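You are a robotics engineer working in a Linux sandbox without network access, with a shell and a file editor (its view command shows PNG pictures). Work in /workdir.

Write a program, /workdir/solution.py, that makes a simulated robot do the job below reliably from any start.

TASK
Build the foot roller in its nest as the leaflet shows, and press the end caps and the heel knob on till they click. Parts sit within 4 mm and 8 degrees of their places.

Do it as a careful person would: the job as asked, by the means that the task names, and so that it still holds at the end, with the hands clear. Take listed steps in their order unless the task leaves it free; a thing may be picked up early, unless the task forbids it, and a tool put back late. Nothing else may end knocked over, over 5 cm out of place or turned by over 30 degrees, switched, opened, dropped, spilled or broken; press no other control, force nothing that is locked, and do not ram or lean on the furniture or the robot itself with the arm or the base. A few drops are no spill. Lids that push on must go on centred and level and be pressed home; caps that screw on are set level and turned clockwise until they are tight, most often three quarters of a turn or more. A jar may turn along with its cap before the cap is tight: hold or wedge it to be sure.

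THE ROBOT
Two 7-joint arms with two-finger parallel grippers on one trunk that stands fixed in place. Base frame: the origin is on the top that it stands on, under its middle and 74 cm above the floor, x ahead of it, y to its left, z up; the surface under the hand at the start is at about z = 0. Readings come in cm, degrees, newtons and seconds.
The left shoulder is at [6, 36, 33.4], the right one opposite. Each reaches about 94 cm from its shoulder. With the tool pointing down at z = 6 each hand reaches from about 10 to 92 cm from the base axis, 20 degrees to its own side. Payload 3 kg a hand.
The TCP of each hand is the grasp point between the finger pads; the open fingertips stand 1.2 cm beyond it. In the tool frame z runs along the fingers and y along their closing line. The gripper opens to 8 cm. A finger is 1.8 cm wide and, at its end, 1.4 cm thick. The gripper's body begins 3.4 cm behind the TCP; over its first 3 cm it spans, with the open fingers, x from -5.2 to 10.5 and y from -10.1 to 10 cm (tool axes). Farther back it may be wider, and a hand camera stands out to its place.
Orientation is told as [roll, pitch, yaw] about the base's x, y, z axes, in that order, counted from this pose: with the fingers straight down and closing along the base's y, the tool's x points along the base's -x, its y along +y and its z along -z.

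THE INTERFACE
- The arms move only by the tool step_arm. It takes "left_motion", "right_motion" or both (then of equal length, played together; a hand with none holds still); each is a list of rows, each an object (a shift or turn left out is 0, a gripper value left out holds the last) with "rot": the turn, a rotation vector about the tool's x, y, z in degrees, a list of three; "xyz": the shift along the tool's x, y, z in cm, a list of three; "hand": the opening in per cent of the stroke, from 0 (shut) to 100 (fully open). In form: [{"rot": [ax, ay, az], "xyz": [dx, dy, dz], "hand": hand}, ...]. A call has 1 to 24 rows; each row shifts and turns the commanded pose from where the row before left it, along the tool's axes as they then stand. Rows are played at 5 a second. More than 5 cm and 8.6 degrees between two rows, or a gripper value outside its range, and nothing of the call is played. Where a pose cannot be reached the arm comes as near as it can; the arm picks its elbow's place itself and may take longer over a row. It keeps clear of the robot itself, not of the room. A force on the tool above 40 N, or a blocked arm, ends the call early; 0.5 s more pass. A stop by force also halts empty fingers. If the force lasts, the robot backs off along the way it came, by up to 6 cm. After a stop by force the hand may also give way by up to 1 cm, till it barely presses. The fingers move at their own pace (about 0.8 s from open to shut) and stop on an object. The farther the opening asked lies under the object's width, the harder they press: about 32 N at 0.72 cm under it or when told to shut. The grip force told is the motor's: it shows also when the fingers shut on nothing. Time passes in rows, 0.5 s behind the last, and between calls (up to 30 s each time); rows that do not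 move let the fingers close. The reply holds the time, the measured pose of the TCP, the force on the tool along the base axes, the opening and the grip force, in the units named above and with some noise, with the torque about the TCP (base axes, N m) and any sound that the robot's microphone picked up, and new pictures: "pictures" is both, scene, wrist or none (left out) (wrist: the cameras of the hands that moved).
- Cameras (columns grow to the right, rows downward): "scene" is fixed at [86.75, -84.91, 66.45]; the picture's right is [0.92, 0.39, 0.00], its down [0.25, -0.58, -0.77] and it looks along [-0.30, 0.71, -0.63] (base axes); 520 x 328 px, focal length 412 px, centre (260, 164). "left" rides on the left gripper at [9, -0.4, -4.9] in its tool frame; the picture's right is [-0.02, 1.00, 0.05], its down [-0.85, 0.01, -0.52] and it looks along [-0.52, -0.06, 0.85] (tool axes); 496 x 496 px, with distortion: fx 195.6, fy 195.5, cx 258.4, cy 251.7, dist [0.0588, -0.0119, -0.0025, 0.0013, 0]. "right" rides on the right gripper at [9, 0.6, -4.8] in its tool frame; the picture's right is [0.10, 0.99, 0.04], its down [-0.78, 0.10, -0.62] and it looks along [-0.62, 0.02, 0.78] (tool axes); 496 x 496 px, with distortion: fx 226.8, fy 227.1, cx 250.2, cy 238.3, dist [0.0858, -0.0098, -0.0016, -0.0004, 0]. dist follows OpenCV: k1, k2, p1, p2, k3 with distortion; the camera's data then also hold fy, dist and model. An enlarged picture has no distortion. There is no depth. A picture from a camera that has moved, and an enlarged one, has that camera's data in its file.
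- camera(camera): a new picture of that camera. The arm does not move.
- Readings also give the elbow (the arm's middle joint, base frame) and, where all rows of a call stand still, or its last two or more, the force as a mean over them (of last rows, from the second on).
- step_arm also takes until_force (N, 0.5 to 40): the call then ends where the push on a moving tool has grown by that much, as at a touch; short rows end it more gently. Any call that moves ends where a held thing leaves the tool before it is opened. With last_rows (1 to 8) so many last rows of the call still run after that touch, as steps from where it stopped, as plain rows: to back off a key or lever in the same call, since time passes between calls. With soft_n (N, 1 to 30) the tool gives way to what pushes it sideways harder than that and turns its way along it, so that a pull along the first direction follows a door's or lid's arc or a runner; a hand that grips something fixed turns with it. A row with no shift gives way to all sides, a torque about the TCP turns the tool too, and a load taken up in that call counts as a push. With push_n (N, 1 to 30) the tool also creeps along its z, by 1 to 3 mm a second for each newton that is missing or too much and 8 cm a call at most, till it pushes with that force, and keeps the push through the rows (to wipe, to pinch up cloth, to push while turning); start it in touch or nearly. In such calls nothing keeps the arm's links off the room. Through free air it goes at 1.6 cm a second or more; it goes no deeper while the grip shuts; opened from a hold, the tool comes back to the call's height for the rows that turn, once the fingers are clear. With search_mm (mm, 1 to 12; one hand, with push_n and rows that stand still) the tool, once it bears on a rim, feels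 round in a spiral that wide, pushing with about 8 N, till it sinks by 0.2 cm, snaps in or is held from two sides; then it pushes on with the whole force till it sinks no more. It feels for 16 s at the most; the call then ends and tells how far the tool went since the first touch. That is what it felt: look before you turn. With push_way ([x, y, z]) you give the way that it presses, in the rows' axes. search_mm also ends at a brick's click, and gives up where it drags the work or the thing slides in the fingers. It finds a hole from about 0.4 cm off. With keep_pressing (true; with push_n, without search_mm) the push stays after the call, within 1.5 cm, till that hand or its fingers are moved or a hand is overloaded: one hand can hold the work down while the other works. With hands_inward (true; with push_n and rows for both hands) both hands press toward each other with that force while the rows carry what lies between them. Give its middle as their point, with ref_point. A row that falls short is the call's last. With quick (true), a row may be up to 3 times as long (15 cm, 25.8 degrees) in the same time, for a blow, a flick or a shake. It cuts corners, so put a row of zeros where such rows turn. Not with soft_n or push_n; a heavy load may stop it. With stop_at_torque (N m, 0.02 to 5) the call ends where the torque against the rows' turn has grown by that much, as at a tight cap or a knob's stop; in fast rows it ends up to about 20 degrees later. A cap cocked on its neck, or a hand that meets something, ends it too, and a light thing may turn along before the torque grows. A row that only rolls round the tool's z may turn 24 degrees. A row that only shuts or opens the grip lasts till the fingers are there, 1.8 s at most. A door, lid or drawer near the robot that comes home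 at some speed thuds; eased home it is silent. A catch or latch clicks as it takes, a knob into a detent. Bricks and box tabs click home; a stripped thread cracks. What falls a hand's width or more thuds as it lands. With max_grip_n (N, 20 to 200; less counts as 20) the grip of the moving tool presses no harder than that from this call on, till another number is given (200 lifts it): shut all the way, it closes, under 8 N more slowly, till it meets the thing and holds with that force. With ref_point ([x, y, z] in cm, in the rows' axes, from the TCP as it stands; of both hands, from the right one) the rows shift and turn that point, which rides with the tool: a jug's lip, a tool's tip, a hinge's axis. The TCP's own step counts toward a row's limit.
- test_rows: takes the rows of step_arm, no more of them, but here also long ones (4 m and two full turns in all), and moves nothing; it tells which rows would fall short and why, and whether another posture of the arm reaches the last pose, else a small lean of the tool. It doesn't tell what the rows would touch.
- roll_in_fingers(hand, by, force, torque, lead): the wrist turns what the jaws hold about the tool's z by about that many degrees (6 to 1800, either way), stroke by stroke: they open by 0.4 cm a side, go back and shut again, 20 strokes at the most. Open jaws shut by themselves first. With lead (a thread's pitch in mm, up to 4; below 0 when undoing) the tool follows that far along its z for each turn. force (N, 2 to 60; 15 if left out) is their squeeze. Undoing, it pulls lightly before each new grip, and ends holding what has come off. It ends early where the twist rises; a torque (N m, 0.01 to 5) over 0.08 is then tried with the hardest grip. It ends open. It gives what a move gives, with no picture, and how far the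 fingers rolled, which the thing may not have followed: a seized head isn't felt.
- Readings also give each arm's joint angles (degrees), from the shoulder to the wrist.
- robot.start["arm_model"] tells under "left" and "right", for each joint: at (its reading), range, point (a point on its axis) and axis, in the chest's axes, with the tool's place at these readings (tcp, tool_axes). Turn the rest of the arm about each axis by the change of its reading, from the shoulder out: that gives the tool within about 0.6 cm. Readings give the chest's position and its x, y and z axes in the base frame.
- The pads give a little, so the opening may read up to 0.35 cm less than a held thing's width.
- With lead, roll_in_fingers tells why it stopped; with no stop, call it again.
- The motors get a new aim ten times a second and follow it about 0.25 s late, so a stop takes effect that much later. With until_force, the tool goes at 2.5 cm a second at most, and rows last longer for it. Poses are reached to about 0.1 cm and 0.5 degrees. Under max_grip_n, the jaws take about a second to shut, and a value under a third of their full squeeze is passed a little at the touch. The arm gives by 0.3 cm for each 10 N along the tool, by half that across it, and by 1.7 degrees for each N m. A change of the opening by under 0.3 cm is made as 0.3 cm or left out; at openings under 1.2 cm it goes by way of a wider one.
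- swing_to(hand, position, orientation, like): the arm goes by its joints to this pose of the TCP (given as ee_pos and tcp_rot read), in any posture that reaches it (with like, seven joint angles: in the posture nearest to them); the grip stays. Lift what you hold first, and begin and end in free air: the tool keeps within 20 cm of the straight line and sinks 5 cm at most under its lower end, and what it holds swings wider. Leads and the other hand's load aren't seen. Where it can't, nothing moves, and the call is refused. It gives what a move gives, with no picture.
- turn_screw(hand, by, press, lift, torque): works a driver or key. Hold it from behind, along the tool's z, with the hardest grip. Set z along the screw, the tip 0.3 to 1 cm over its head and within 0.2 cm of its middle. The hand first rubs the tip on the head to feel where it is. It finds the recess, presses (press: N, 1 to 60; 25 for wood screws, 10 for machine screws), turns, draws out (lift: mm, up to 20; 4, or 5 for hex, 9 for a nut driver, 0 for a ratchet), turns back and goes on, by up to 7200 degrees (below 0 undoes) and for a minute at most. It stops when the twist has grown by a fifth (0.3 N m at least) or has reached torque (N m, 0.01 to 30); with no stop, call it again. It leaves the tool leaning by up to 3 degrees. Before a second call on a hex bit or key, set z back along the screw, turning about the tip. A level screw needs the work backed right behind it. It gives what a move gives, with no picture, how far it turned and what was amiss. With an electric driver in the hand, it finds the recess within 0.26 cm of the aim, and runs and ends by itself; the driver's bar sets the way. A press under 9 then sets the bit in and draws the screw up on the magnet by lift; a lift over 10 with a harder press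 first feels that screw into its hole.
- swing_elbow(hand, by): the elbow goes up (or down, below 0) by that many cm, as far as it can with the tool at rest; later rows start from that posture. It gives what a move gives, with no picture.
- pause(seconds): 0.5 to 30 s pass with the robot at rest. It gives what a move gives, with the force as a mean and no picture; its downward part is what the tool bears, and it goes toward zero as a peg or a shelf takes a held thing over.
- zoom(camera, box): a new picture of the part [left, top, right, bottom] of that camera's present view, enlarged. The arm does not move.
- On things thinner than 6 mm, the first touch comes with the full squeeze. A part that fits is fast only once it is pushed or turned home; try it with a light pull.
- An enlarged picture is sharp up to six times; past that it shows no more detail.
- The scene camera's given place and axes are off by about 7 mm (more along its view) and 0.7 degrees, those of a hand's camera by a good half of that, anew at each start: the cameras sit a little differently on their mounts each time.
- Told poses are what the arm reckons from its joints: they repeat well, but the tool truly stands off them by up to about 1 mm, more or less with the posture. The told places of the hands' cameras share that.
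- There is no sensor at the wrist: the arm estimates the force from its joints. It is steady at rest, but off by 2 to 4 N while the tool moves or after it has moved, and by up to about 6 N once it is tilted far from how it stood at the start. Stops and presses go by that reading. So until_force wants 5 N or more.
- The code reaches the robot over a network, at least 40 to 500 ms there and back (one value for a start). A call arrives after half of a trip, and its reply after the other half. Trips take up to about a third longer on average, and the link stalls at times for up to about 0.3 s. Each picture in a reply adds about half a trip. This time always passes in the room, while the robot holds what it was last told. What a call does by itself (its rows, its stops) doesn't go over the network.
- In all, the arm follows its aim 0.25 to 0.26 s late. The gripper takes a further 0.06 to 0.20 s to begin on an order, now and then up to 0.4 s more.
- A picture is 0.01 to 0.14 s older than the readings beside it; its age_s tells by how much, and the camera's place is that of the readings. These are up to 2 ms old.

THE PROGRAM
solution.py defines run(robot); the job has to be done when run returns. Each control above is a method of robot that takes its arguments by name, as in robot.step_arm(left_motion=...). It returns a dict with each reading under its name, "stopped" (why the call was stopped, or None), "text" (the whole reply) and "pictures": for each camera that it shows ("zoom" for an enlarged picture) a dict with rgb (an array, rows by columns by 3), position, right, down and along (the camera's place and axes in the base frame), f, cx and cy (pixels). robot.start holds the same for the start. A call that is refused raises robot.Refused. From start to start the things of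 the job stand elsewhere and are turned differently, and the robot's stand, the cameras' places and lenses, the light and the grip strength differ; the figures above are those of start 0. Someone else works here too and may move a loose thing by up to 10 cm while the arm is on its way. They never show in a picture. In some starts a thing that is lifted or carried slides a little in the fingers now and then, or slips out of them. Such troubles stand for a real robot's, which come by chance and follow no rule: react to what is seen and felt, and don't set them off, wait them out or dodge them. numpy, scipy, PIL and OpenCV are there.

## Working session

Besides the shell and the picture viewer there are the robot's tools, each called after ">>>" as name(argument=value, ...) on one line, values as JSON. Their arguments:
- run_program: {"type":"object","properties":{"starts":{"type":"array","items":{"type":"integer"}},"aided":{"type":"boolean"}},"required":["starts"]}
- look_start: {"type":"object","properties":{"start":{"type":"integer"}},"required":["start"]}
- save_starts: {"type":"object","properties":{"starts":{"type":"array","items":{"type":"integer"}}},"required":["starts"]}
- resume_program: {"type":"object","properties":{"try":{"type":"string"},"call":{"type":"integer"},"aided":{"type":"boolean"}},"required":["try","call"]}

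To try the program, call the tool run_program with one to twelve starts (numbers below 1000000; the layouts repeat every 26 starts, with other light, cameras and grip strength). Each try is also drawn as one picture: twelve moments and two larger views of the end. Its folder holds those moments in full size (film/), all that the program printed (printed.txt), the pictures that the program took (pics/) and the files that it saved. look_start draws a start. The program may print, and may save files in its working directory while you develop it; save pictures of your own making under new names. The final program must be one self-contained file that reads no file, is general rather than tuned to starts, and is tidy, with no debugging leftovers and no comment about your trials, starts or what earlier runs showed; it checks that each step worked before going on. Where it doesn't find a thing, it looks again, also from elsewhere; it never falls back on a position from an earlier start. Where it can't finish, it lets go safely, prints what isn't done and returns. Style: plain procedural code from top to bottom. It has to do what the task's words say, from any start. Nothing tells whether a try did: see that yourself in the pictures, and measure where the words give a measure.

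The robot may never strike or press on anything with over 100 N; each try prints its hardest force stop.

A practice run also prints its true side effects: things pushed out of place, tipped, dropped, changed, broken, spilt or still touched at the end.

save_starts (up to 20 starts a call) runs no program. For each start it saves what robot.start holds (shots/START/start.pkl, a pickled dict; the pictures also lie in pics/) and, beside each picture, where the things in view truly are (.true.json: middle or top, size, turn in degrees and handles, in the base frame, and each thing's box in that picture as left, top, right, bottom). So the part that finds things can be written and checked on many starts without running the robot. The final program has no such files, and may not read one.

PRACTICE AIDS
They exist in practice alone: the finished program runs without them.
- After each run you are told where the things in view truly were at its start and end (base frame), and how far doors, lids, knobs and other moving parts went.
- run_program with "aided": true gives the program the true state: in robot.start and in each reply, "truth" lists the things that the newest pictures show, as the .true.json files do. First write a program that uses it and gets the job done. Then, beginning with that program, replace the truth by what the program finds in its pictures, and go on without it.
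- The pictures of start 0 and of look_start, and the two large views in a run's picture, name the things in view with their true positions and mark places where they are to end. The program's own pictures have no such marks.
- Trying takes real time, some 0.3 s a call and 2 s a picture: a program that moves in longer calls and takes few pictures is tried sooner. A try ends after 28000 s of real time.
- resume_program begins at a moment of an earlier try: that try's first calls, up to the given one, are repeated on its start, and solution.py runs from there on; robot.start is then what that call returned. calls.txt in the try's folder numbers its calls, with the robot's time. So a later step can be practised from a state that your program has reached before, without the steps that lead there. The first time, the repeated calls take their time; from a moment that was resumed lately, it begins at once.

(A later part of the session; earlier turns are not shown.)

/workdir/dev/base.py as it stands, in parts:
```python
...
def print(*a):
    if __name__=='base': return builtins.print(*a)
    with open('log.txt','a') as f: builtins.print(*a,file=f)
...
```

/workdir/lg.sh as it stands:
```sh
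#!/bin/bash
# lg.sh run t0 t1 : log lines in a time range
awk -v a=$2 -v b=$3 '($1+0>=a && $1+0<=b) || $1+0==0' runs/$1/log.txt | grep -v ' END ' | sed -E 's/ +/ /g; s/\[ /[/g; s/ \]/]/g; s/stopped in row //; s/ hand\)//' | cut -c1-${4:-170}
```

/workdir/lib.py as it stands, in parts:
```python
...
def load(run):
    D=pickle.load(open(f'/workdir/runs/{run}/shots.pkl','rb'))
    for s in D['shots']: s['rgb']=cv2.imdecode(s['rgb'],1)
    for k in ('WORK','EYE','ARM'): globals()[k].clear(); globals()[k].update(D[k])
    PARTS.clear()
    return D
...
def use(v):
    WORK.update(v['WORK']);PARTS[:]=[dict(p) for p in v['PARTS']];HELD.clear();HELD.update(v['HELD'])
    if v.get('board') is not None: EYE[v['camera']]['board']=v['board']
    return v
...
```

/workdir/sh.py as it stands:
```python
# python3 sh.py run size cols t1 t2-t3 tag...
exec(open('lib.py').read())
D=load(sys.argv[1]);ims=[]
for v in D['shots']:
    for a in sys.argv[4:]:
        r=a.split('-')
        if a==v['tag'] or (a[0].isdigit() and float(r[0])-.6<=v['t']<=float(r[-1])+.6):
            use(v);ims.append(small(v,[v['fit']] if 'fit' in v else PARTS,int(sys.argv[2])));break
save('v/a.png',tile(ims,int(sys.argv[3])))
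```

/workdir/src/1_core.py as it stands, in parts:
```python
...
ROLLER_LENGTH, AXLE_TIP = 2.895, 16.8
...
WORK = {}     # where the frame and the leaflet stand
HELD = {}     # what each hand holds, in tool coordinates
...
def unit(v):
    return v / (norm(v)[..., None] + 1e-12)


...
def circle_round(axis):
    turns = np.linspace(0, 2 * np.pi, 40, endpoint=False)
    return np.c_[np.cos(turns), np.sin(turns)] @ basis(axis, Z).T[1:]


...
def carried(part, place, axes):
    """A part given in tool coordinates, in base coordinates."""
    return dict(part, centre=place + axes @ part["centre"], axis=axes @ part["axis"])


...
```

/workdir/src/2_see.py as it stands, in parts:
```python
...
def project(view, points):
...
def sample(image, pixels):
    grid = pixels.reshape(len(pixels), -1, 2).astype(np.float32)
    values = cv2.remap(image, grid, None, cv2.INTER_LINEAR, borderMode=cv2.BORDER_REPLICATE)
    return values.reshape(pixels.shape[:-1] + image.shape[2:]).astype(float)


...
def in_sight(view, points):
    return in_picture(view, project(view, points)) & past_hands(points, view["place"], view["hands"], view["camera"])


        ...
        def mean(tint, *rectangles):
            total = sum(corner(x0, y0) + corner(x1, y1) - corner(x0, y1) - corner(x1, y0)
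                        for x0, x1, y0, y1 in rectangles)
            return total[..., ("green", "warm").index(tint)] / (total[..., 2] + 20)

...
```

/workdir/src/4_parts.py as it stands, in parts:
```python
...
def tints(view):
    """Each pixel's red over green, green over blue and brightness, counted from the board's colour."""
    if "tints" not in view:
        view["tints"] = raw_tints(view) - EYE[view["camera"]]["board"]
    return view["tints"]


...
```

View /workdir/v/a.png

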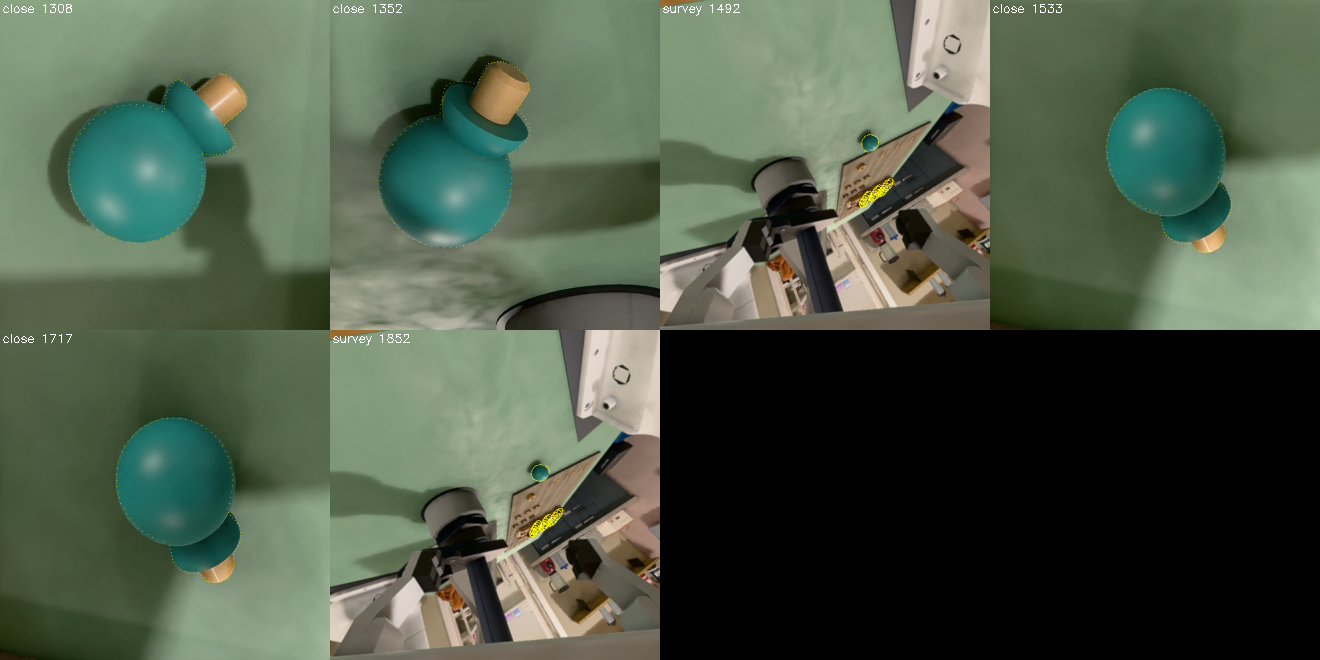

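```bash
cd /workdir && ./lg.sh 025_start2 1215 1320 200 | cut -c1-140; awk '$2+0>=1218 && $2+0<=1228 || $3+0>=1218 && $3+0<=1228' runs/025_start2/calls.txt | cut -c1-200 | head; sed -n 1,3p runs/025_start2/calls.txt | cut -c1-200; for r in 9 3 27; do echo == $r; grep -v "touch\|refit\|press [0-9]\|  grip\| END \|lowered\|survey\|close \|let go\|closed up\|review.*\[\]\| back \|snap" runs/025_start$r/log.txt | grep -v "inspect \(brown\|teal\|cap\)" | grep -v "fetch.*None [0-9.]*$" | sed -E 's/ +/ /g; s/\[ /[/g' | cut -c1-165 | grep -v "^ *[0-9.]* \(axle\|cap\|knob\) " ; done
```

```text
1218.5 posture left [82. 2. -0. 164. -13. 49. -26.] [43. 3. 38. 164. -16. 50. -24.] [0.03 -0.01 -0.01] 4.71
1219.3 close left knob [-14.95 45.78 1.16] h-47 d15 s0.95 err None
1225.5 !! 8 (left: touch 
1227.3 fetch knob [-14.95 45.78 1.16] h-47 d15 s0.95 ('right', [78, 24, 2, 129, 31, 38, -134], [-0.23, 0.25, -0.94], 4.73) [2. 15. 1.89] 10.
1257.1 posture right [78. 24. 2. 129. 31. 38. -134.] [61. 25. 19. 130. 20. 35. -126.] [0.19 0.15 0.21] 2.85
1258.0 close right knob [-14.8 45.64 1.2] h-46 d13 s0.96 err None
1265.5 grip 3.32 3.33 40.8 [-0.8 -1.1 2.3]
1273.8 let go knob [-14.72 45.65 1.39] h-46 d13 s0.96
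1275.5 fetch knob [-14.72 45.65 1.39] h-46 d13 s0.96 ('left', [82, 2, 0, 164, -14, 49, -26], [0.53, 0.25, -0.81], 4.73) [2. 15. 1.89] 10.18
1306.4 posture left [82. 2. -0. 164. -14. 49. -26.] [38. 3. 42. 164. -17. 49. -24.] [-0.05 -0.03 -0.04] 4.79
1307.7 close left knob [-14.92 45.85 1.17] h-46 d14 s0.95 err None
1313.9 !! 8 (left: touch 
1315.8 fetch knob [-14.92 45.85 1.17] h-46 d14 s0.95 ('right', [79, 26, 2, 124, 19, 46, -149], [-0.32, 0.12, -0.94], 4.73) [2. 15. 1.89] 10.
681 1218.5 s swing_elbow
682 1219.3 s step_arm
683 1219.4 s zoom
684 1221.8 s step_arm
685 1223.2 s step_arm
686 1225.5 s step_arm
687 1227.3 s step_arm
1 0.6 s test_rows
2 4.6 s step_arm
3 5.8 s swing_elbow
== 9
 105.8 frame 0.99 12 [49.34 -7.67 0.33] -57.12 101.81 [0.37 0.05 -0.03 -0.34 0.03 0.29] [0.09 -0.09 0.4 -0.21 0.08 -0. ]
 384.6 inspect axle 0.93 [0.07 0.02 0. ] [-0.2 -0. -1. ] guess err [0.05 0. -0.09 0.6 90. ] 2.04
 386.1 tip 0 [0. 0. -0.01] 0.57 err [0.01 0.03 0.06 3.28 91. ]
 387.0 tip 5 [0. 0. 1.28] 0.72 err [-0. 0.06 0.09 -12.72 87. ]
 396.9 glide off left [0.02 -0.1 -0.23] [1.79 1.1 2.8 ]
 399.0 pushed [0. 0. 0.] [5.95 10.85 2.7 ] [3. 1.51 1.2 ]
 408.8 pushed [0. 0. 0.25] [5.99 23.92 3.18] [0.31 -0.8 -0.6 ]
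 423.1 glide off left [0.02 0.26 0.06] [1.56 4.24 -1.6 ]
 423.1 pushed [0. 0. -0.25] [6.02 8.22 3.01] [1.56 4.24 -1.6 ]
 515.8 would fall short left [21.7 -29.7 21.9 158.2 15.6 50.3 45.7] [72. 44. -0. 93. -0. 43. 112.] row 14, 15, 16, 17 (row 14: the arm would meet the other arm; shor
 552.5 fetch brown [-7.38 -30.81 1.47] h168 d90 s0.71 ('left', [80, 26, -4, 128, -58, 20, 107], [0.34, 0.22, -0.91], 4.86) [2. 15. 2.29] 16.16
 575.5 posture left [80. 26. -4. 128. -58. 20. 107.] [102. 28. -25. 131. -39. 13. 94.] [-0.02 0.06 0.05] -1.73
 710.9 inspect axle 0.92 [0.13 -0.01 0.03] [-0.1 -0. -0.7] guess err [-0.06 0.12 -0.14 3.77 91. ] 2.04
 712.2 tip 0 [-0.12 -0. -0.04] 0.8 err [0.02 0.02 0.05 3.35 91. ]
 725.9 pushed [0. 0. 0.] [0.1 8.15 2.98] [-1.1 3.09 -0.7 ]
 752.2 fetch brown [-0.49 -31.8 1.49] h23 d89 s0.60 ('left', [66, 59, 2, 66, 21, 93, 28], [-0.64, -0.28, -0.72], 4.86) [2. 15. 2.29] 32.37
 932.7 fetch brown [-14.14 -33.11 1.5 ] h115 d89 s0.48 ('left', [71, 36, 2, 109, 27, 73, 23], [-0.63, -0.29, -0.72], 4.86) [2. 15. 2.29] 31.19
1073.5 inspect axle 0.91 [0.04 0.01 0.03] [-0.1 0. -0.9] guess err [0.03 0.04 -0.11 -0.61 90. ] 2.04
1075.1 tip 0 [-0.12 -0. 0.02] 0.67 err [0.07 0.02 0.11 -1.03 90. ]
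1076.0 tip 5 [-0.12 -0. 1.16] 0.49 err [0.03 0.04 -0.03 8.86 85. ]
1077.0 tip -5 [-0.12 -0. -1.3 ] 0.4 err [0.07 0.02 0.13 -11.01 95. ]
1090.8 pushed [0. 0. 0.] [-6.08 8.15 2.92] [0.21 2. -0.7 ]
1113.8 fetch cap [6.29 35.44 1.09] h-90 d-0 s0.94 ('left', [26, 67, -3, 56, -25, 47, -107], [0.0, 0.42, -0.91], 3.54) [2. 15. 1.19] 1.47
1181.5 posture right [10. 7. 3. 166. -64. 9. 43.] [13. 7. -0. 166. -63. 8. 42.] [0.01 0.07 0.1 ] 1.87
1202.8 slipped on [0.08 -0.37 0.03] [-2.21 -0.47 0.5 ]
1236.6 posture right [70. 3. -27. 158. 28. -6. -198.] [-9. 5. 33. 151. -68. -1. -121.] [0.03 0.02 -0.04] 8.84
1263.2 fetch cap [0.46 35.43 1.08] h-83 d-1 s0.92 ('left', [18, 63, 0, 58, 0, 59, -122], [0.0, 0.0, -1.0], 3.54) [2. 15. 1.19] 1.38
1330.1 posture right [3. 7. 21. 167. -63. 12. 53.] [32. 6. -6. 168. -55. 9. 48.] [-0.05 0.18 0.03] 1.93
1350.3 slipped on [-0.05 -0.36 0.02] [-1.19 -0.54 4. ]
1384.2 posture right [69. 3. -27. 158. 27. -6. -197.] [3. 4. 21. 152. -66. -2. -122.] [0. -0.05 0.07] 8.69
1409.1 fetch cap [-5.35 35.41 1.09] h-91 d-0 s0.94 ('left', [15, 52, 0, 78, 0, 50, -132], [0.0, 0.0, -1.0], 3.54) [2. 15. 1.19] 1.34
1500.7 glide off right [-0.08 -0.45 -0.01] [0.05 -1.58 1.6 ]
1500.7 on rim [-0.08 -0.74 -0.01]
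1513.7 slipped on [-0.05 -0.19 0.01] [0.15 -2.72 2.6 ]
1514.5 !! stopped in row 1 (left hand): the arm was blocked (hand on something outside); the commanded pose is now the measured one 
1530.6 glide off right [-0.01 -0.35 0. ] [-0.28 -1.72 2.9 ]
1530.6 slipped on [-0.01 -0.65 0. ] [-0.28 -1.72 2.9 ]
1547.9 glide off right [-0.06 -0.41 -0.06] [-0.02 -0.22 1.5 ]
1565.8 posture right [69. 3. -27. 158. 27. -6. -197.] [14. 4. 11. 153. -61. -3. -126.] [-0.01 0.01 -0.02] 8.69
1639.9 inspect knob 0.87 [-0.31 -0.03 0.24] [-0.7 -0.7 0.6] guess err None 3.48
1644.5 slipped on [0. 0.06 0.32] [0.52 0.62 0.4 ]
1702.7 posture right [-76. -28. 0. 150. 0. 58. -45.] [-57. -30. -18. 150. -11. 59. -36.] [0.19 -0.02 0.34] 12.05
1722.2 cpu 179.64
== 3
 42.2 posture left [40. 16. 5. 137. 16. 2. -200.] [12. 19. 25. 135. -33. 3. -161.] [0.03 -0.02 -0.05] 12.0
 56.9 posture left [-48. -28. 0. 150. 0. 58. -45.] [-29. -30. -18. 150. -10. 59. -36.] [0.11 -0.08 0.29] 12.04
 90.0 posture right [21. 15. 2. 131. 42. 38. -204.] [-23. 20. 45. 132. 21. 31. -190.] [0.05 0.09 0.05] 12.0
 90.0 frame 0.96 12 [53.43 -4.32 0.5 ] 41.29 99.91 [-0.02 -0.24 0.14 -0.35 -0.46 -0.09] [0.15 -0.3 0.67 -0.24 -0.42 -0.3 ]
 183.6 glide off right [-0.01 -0.29 0.04] [-2.88 -4.79 0.8 ]
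 265.6 glide off right [-0.05 -0.33 0.07] [1.04 -6.52 -0.2 ]
 277.7 glide off right [-0.05 -0.3 0.04] [0.48 -6.56 1.1 ]
 373.9 inspect axle 0.88 [0.08 0.02 -0.03] [-0.1 -0. -0.8] guess err [0.05 0.05 -0.05 2.08 90. ] 2.0
 375.7 tip 0 [0.03 0. 0.05] 0.97 err [0.05 0.14 0.08 0.74 90. ]
 389.4 glide off left [0.05 0.25 0.11] [-2.37 6.09 -0.8 ]
 389.4 pushed [0. 0. 0.] [6.05 8.21 3.06] [-2.37 6.09 -0.8 ]
 393.7 glide off left [0.05 0.1 0.23] [-2.01 -0.76 -0.7 ]
 447.1 glide off right [0.04 -0.26 0.1 ] [-1.32 -4.69 1.2 ]
 489.5 glide off right [-0.03 -0.36 -0. ] [-1.1 -4.89 0.5 ]
 542.5 glide off right [0. -0.36 -0.04] [0.17 -7.07 0.3 ]
 638.9 posture left [18. 10. 11. 165. -16. -4. -4.] [40. 12. 6. 160. 61. -1. -63.] [0.02 -0.05 -0.1 ] 5.17
 638.9 inspect axle 0.88 [0.07 0.01 -0.05] [-0.1 -0. -0.9] guess err [0.01 0. -0.07 -0.37 90. ] 2.0
 640.4 tip 0 [0.06 -0. 0.02] 1.0 err [0.09 0.1 0.07 -0.7 90. ]
 654.0 glide off left [-0.05 0.32 0.07] [1.14 8.72 0. ]
 654.0 pushed [0. 0. 0.] [-0.05 8.28 3.02] [1.14 8.72 0. ]
 713.6 glide off right [0.03 -0.26 0.13] [0.64 -7.12 1. ]
 868.3 posture left [48. 10. -0. 126. -1. 69. -1.] [10. 13. 38. 126. -8. 69. 5.] [-0.12 0.05 0.06] 12.02
1031.3 no route left
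1070.6 no route left
1243.6 inspect axle 0.86 [0.07 0.01 0.02] [-0.1 0. -0.5] guess err [0.1 0.25 -0.08 1.18 90. ] 2.02
1245.4 tip 0 [-0.3 0. 0.23] 0.99 err [0.11 0.14 0.08 0.51 90. ]
1259.3 pushed [0. 0. 0.] [-5.85 8.27 2.96] [-2.56 2.38 -0.9 ]
1342.5 slipped on [-0.04 -0.27 0.04] [-2.54 -1.36 0.5 ]
1409.5 posture right [67. 36. -0. 107. -0. 36. -63.] [55. 37. 13. 107. -13. 37. -55.] [0.15 0.12 0.27] 8.69
1448.5 slipped on [0.05 -0.33 0.06] [-1.06 0. 0.7 ]
1557.7 slipped on [-0.03 -0.28 0.04] [-1.38 -0.65 1.2 ]
1628.8 inspect knob 0.95 [-0.15 0.05 0.08] [1.5 0.6 -0.5] guess err None 3.47
1633.0 on rim [0.03 -0.05 1.1 ]
1637.0 !! stopped in row 3 (left hand): it sank and bears again, or is held from two sides; the commanded pose is now the measured one 
1638.7 slipped on [0.03 0.06 0.22] [-1. 3.41 3.4 ]
1665.3 posture left [41. 14. 4. 139. 19. 3. -203.] [8. 17. 29. 138. -33. 3. -162.] [-0.01 -0.02 -0.02] 12.01
1716.5 cpu 128.73
== 27
 102.4 frame 0.98 12 [61.37 -23.35 0.31] 1.17 96.26 [0.02 -0.08 0.04 -0.03 -0.19 -0.23] [-0.46 0.14 0.94 0.34 0.04 0.34]
 276.6 glide off right [0.01 -0.28 0.07] [0.27 -6.11 0.5 ]
 365.2 inspect axle 0.77 [0.03 -0. 0.08] [0.2 0. 1.2] guess err [0.03 -0.06 -0.05 1.13 90. ] 1.93
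 366.6 tip 0 [0.09 0. 0.02] 0.85 err [-0.06 0.05 0.03 -1.64 90. ]
 379.6 pushed [0. 0. 0.] [5.92 8.17 2.93] [0.81 0.58 -2. ]
 391.9 posture left [-36. -28. 0. 150. 0. 58. -45.] [-14. -30. -21. 149. -12. 60. -35.] [0.11 -0.03 0.36] 12.03
 615.9 inspect axle 0.71 [-0.05 -0.01 0.09] [0.3 -0. 1.5] guess err [0.08 0.09 -0.09 -4.73 91. ] 1.93
 617.5 tip 0 [-0.06 -0. -0.22] 0.94 err [0.03 0.06 0.06 -2.04 90. ]
 630.5 glide off left [0.13 0.21 0.14] [-2.32 3.85 -0.4 ]
 630.5 pushed [0. 0. 0.] [0.14 8.17 3.09] [-2.32 3.85 -0.4 ]
 634.9 glide off left [0.16 0.08 0.21] [0.57 -1.31 -0.2 ]
 866.7 inspect axle 0.53 [-0.05 0. 0.14] [0.2 -0. 1. ] guess err [0.15 0.07 -0.19 2.1 90. ] 1.93
 868.1 tip 0 [-0.12 -0. -0.01] 0.93 err [-0.03 0.14 0.07 -0.39 90. ]
 881.1 glide off left [0.01 0.29 -0.06] [-6.23 4.69 -0.3 ]
 881.1 pushed [0. 0. 0.] [-6. 8.26 2.89] [-6.23 4.69 -0.3 ]
 924.3 posture right [39. 48. 0. 86. 0. 46. -52.] [28. 49. 14. 86. -14. 47. -45.] [0.12 0.1 0.33] 11.02
 976.4 slipped on [0.01 -0.42 0.01] [1.69 -0.53 -0.9 ]
1000.1 posture left [-36. -28. 0. 150. 0. 58. -45.] [-22. -29. -13. 150. -8. 59. -39.] [0.19 -0.11 0.21] 12.04
1083.7 slipped on [-0.09 -0.34 0.01] [1.49 -0.53 -0.8 ]
1188.1 slipped on [-0.01 -0.32 -0.01] [0.74 -3.61 2.2 ]
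1258.5 inspect knob 0.94 [-0.12 -0.01 0.1 ] [1.3 1.1 -0.7] guess err None 3.34
1262.8 on rim [-0.01 -0.06 1.07]
1266.6 !! stopped in row 3 (left hand): it sank and bears again, or is held from two sides; the commanded pose is now the measured one 
1268.2 slipped on [-0.05 0.1 0.1 ] [-0.2 0.1 1.1]
1311.5 posture right [26. 14. -2. 130. -40. 40. -65.] [-10. 17. 34. 129. -51. 46. -58.] [0.05 -0.07 -0. ] 12.0
1338.2 cpu 64.23
```

```bash
cd /workdir && ./lg.sh 025_start3 850 1245 170 | grep -v "refit\|touch"; ./lg.sh 025_start9 1480 1565 150; rm -f v/a.png; python3 sh.py 025_start9 300 3 tip
```

```text
 852.5 review right []
 868.3 posture left [48. 10. -0. 126. -1. 69. -1.] [10. 13. 38. 126. -8. 69. 5.] [-0.12 0.05 0.06] 12.02
 869.8 survey left ('axle', 'knob', 'cap') (-8, 21) [('axle', 1), ('knob', 1), ('cap', 3)]
 869.8 fetch axle [-19.32 12.58 1.12] h-92 d2 s0.66 ('left', [58, 20, 4, 139, 36, 17, -23], [-0.21, -0.08, -0.97], 2.35) None 0.1
 878.5 close left axle [-19.42 11.94 1.13] h157 d2 s0.00 err None
 881.2 survey left ('axle',) (np.float64(-19.321201156805863), np.float64(12.583323254047581)) [('axle', 1)]
 881.2 fetch axle [-19.42 12.37 1.13] h91 d3 s0.87 ('left', [56, 23, 2, 130, 22, 36, -190], [-0.21, 0.15, -0.97], 2.35) None 0.11
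 895.1 close left axle [-19.37 12.27 1.15] h90 d2 s0.91 err [-0.04 -0.18 0.12 15.6 93.]
 903.1 fetch axle [-19.37 12.27 1.15] h90 d2 s0.91 ('left', [56, 23, 2, 130, 21, 36, -190], [-0.21, 0.16, -0.97], 2.35) None 0.1
 907.1 close left axle [-19.41 12.28 1.14] h89 d2 s0.86 err [-0.07 -0.18 0.1 15.5 92.]
 925.5 survey left ('axle',) (-8, 21) [('axle', 1)]
 935.6 survey left ('axle',) (-8, 21) [('axle', 1)]
 946.0 survey left ('axle',) (-4, 18) [('axle', 1)]
 956.3 survey left ('axle',) (-4, 18) [('axle', 1)]
 966.7 survey left ('axle',) (-4, 36) [('axle', 1)]
 976.9 survey left ('axle',) (-4, 36) [('axle', 1)]
 988.4 survey left ('axle',) (-4, 0) [('axle', 1)]
 999.2 survey left ('axle',) (-4, 0) [('axle', 1)]
1010.1 survey left ('axle',) (-26, 36) [('axle', 1)]
1020.7 survey left ('axle',) (-26, 36) [('axle', 1)]
1027.5 survey left ('axle',) (-4, 54) [('axle', 1)]
1031.3 survey left ('axle',) (-4, 54) [('axle', 1)]
1031.3 no route left
1060.1 survey right ('axle',) (-26, 54) [('axle', 1)]
1070.6 no route left
1098.4 survey right ('axle',) (-26, 54) [('axle', 1)]
1108.9 survey right ('axle',) (-4, -18) [('axle', 1)]
1119.4 survey right ('axle',) (-4, -18) [('axle', 1)]
1129.9 survey right ('axle',) (-4, -36) [('axle', 1)]
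1139.7 survey right ('axle',) (-4, -36) [('axle', 1)]
1150.4 survey right ('axle',) (-26, -36) [('axle', 1)]
1160.1 survey right ('axle',) (-26, -36) [('axle', 1)]
1170.1 survey right ('axle',) (-4, -54) [('axle', 1)]
1180.3 survey right ('axle',) (-4, -54) [('axle', 1)]
1190.2 survey right ('axle',) (-26, -54) [('axle', 1)]
1200.2 survey right ('axle',) (-26, -54) [('axle', 1)]
1200.2 fetch axle [-19.37 12.32 1.11] h89 d2 s0.82 ('left', [57, 22, 2, 133, 24, 31, -193], [-0.21, 0.09, -0.97], 2.35) None 0.1
1222.6 close left axle [-19.42 12.32 1.14] h89 d2 s0.85 err [-0.02 -0.13 0.12 16.09 93.]
1229.0 grip 2.02 2.1 32.4 [0.1 0.7 2.5]
1243.6 inspect axle 0.86 [0.07 0.01 0.02] [-0.1 0. -0.5] guess err [0.1 0.25 -0.08 1.18 90.] 2.02
1482.2 back 0 0 90 [32. 30. -0. 117. -0. 33. -115.]
1500.7 glide off right [-0.08 -0.45 -0.01] [0.05 -1.58 1.6]
1500.7 on rim [-0.08 -0.74 -0.01]
1513.7 slipped on [-0.05 -0.19 0.01] [0.15 -2.72 2.6]
1514.5 !! 1 (left: the arm was blocked (hand on something outside); the commanded pose is now the measured one 
1524.5 inspect cap 0.68 [0.17 0.01 -0.06] [0. -0. -1.2] guess err None 2.07
1530.6 glide off right [-0.01 -0.35 0.] [-0.28 -1.72 2.9]
1530.6 slipped on [-0.01 -0.65 0.] [-0.28 -1.72 2.9]
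1531.7 press 4 [-0.24 0.15] [0.14 0.14]
1532.5 press 4 [0.46 0.22] [1.54 0.14]
1533.2 press 4 [0.61 0.32] [3.97 0.14]
1534.0 press 6 [7.12 0.33] [4.27 0.14]
1534.8 press 8 [7.07 0.34] [5.71 0.14]
1535.5 press 10 [8.86 0.34] [8.29 0.13]
1536.3 press 12 [8.94 0.35] [8.75 0.13]
1537.0 press 14 [15.34 0.36] [13.11 0.13]
1537.8 press 16 [15.12 0.36] [13.35 0.13]
1538.6 press 18 [18.24 0.36] [18.18 0.14]
1539.3 press 20 [17.88 0.37] [18.3 0.14]
1540.1 !! None snap
1540.1 press 22 [17.49 0.47] [19.81 0.14]
1546.2 let go cap [-6.1 -8.51 2.96] h90 d-0 s0.68
1547.9 glide off right [-0.06 -0.41 -0.06] [-0.02 -0.22 1.5]
```

View /workdir/v/a.png

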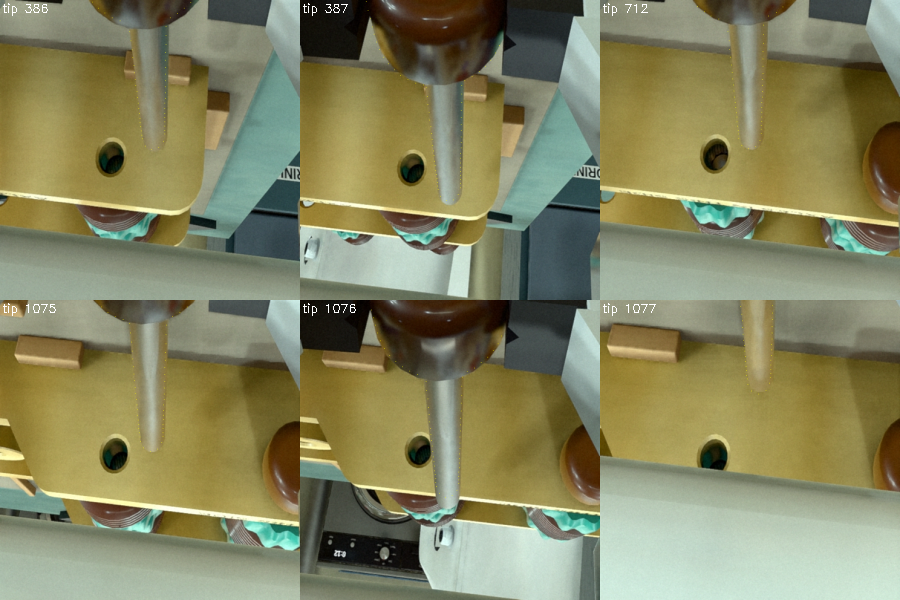

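```bash
cd /workdir && cat > /tmp/t.py <<'EOF'
exec(open('/workdir/lib.py').read())
def disc_at(view, centres, radius, up):
    ring = circle_round(unit(centres.mean(0) - view["place"]))
    ring = radius * WORK["scale"] * ring[ring @ up > -0.3]
    core, inner, outer, beyond = [sample(tints(view), project(view, centres[:, None] + size * ring)) @ [1, 1, 0] for size in (0.3, 0.8, 1.2, 1.5)]
    plain = (beyond - core).min(1) * in_sight(view, centres)
    best = (np.tanh(4 * (outer - inner)).mean(1) + np.tanh(10 * plain)).argmax()
    return centres[best], plain[best]
for r in ('024_start0','024_start9','025_start9','025_start2','025_start3','025_start27'):
    D=load(r);o=r
    for v in D['shots']:
        if v['tag']!='tip':continue
        use(v);ax=carried(HELD['left'],*v['hands']['left'][:2]);L=WORK['scale']*(AXLE_TIP-.7);tip=ax['centre']+L*ax['axis']
        shifts = np.array(list(product(np.arange(-0.6, 0.6, 0.03), [0], np.arange(-1.3, 1.3, 0.03))))
        s,p=disc_at(v,tip+shifts@WORK['axes'].T,.36,Z)
        o+=' | %d %s old %.2f p%.2f'%(v['t'],((s-tip)@WORK['axes'])[[0,2]],(ax['centre']+L*v['fit']['axis']-tip)[2],p)
    print(o)
EOF
python3 /tmp/t.py; ./lg.sh 025_start3 895 920 170; rm -f v/a.png; python3 sh.py 025_start3 400 3 869.8 878.5 881.2 895.1 907.1 1222.6
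```

```text
024_start0 | 374 [ 0.   -0.01] old 0.00 p0.65 | 650 [0.   0.02] old 0.00 p0.75 | 908 [-0.09  0.98] old 0.41 p0.00 | 920 [-0.09  1.16] old 0.49 p0.00 | 933 [-0.12  1.28] old -0.00 p0.00 | 1018 [ 0.   -0.01] old 0.00 p0.66
024_start9 | 351 [ 0.48 -1.09] old 0.71 p0.06 | 352 [-0.6   1.13] old 0.00 p-0.00 | 677 [-0.15 -0.43] old 1.36 p0.03 | 678 [0.03 1.25] old 0.00 p0.00 | 767 [0.06 0.29] old 1.21 p0.04 | 769 [-0.03  0.02] old 0.00 p0.01 | 878 [-0.21 -0.04] old 0.00 p0.10 | 1493 [-0.09 -0.52] old 1.42 p0.08 | 1494 [-0.18 -0.88] old 0.00 p0.03 | 1600 [-0.12 -0.49] old 1.42 p0.07 | 1601 [0.12 0.77] old 0.00 p0.02 | 1695 [ 0.03 -0.01] old 0.00 p0.11
025_start9 | 386 [0.   0.14] old 0.14 p0.23 | 387 [0.   0.11] old -0.00 p0.47 | 712 [ 0.   -0.01] old 0.00 p0.33 | 1075 [-0.12  0.02] old 0.02 p0.29 | 1076 [0.12 0.92] old -0.27 p0.05 | 1077 [-0.18 -0.22] old 0.13 p0.19
025_start2 | 352 [0.   0.02] old 0.00 p0.57 | 596 [ 0.   -0.01] old 0.00 p0.59 | 851 [ 0.   -0.01] old -0.00 p0.70
025_start3 | 375 [ 0.   -0.01] old 0.00 p0.60 | 640 [0.03 0.08] old -0.00 p0.78 | 1245 [ 0.   -0.01] old 0.00 p0.65
025_start27 | 366 [ 0.   -0.01] old 0.00 p0.41 | 617 [ 0.   -0.01] old 0.00 p0.52 | 868 [ 0.   -0.01] old -0.00 p0.50
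 895.1 close left axle [-19.37 12.27 1.15] h90 d2 s0.91 err [-0.04 -0.18 0.12 15.6 93.]
 901.2 !! 8 (left: touch 
 903.1 fetch axle [-19.37 12.27 1.15] h90 d2 s0.91 ('left', [56, 23, 2, 130, 21, 36, -190], [-0.21, 0.16, -0.97], 2.35) None 0.1
 907.1 close left axle [-19.41 12.28 1.14] h89 d2 s0.86 err [-0.07 -0.18 0.1 15.5 92.]
 912.8 !! 9 (left: touch 
```

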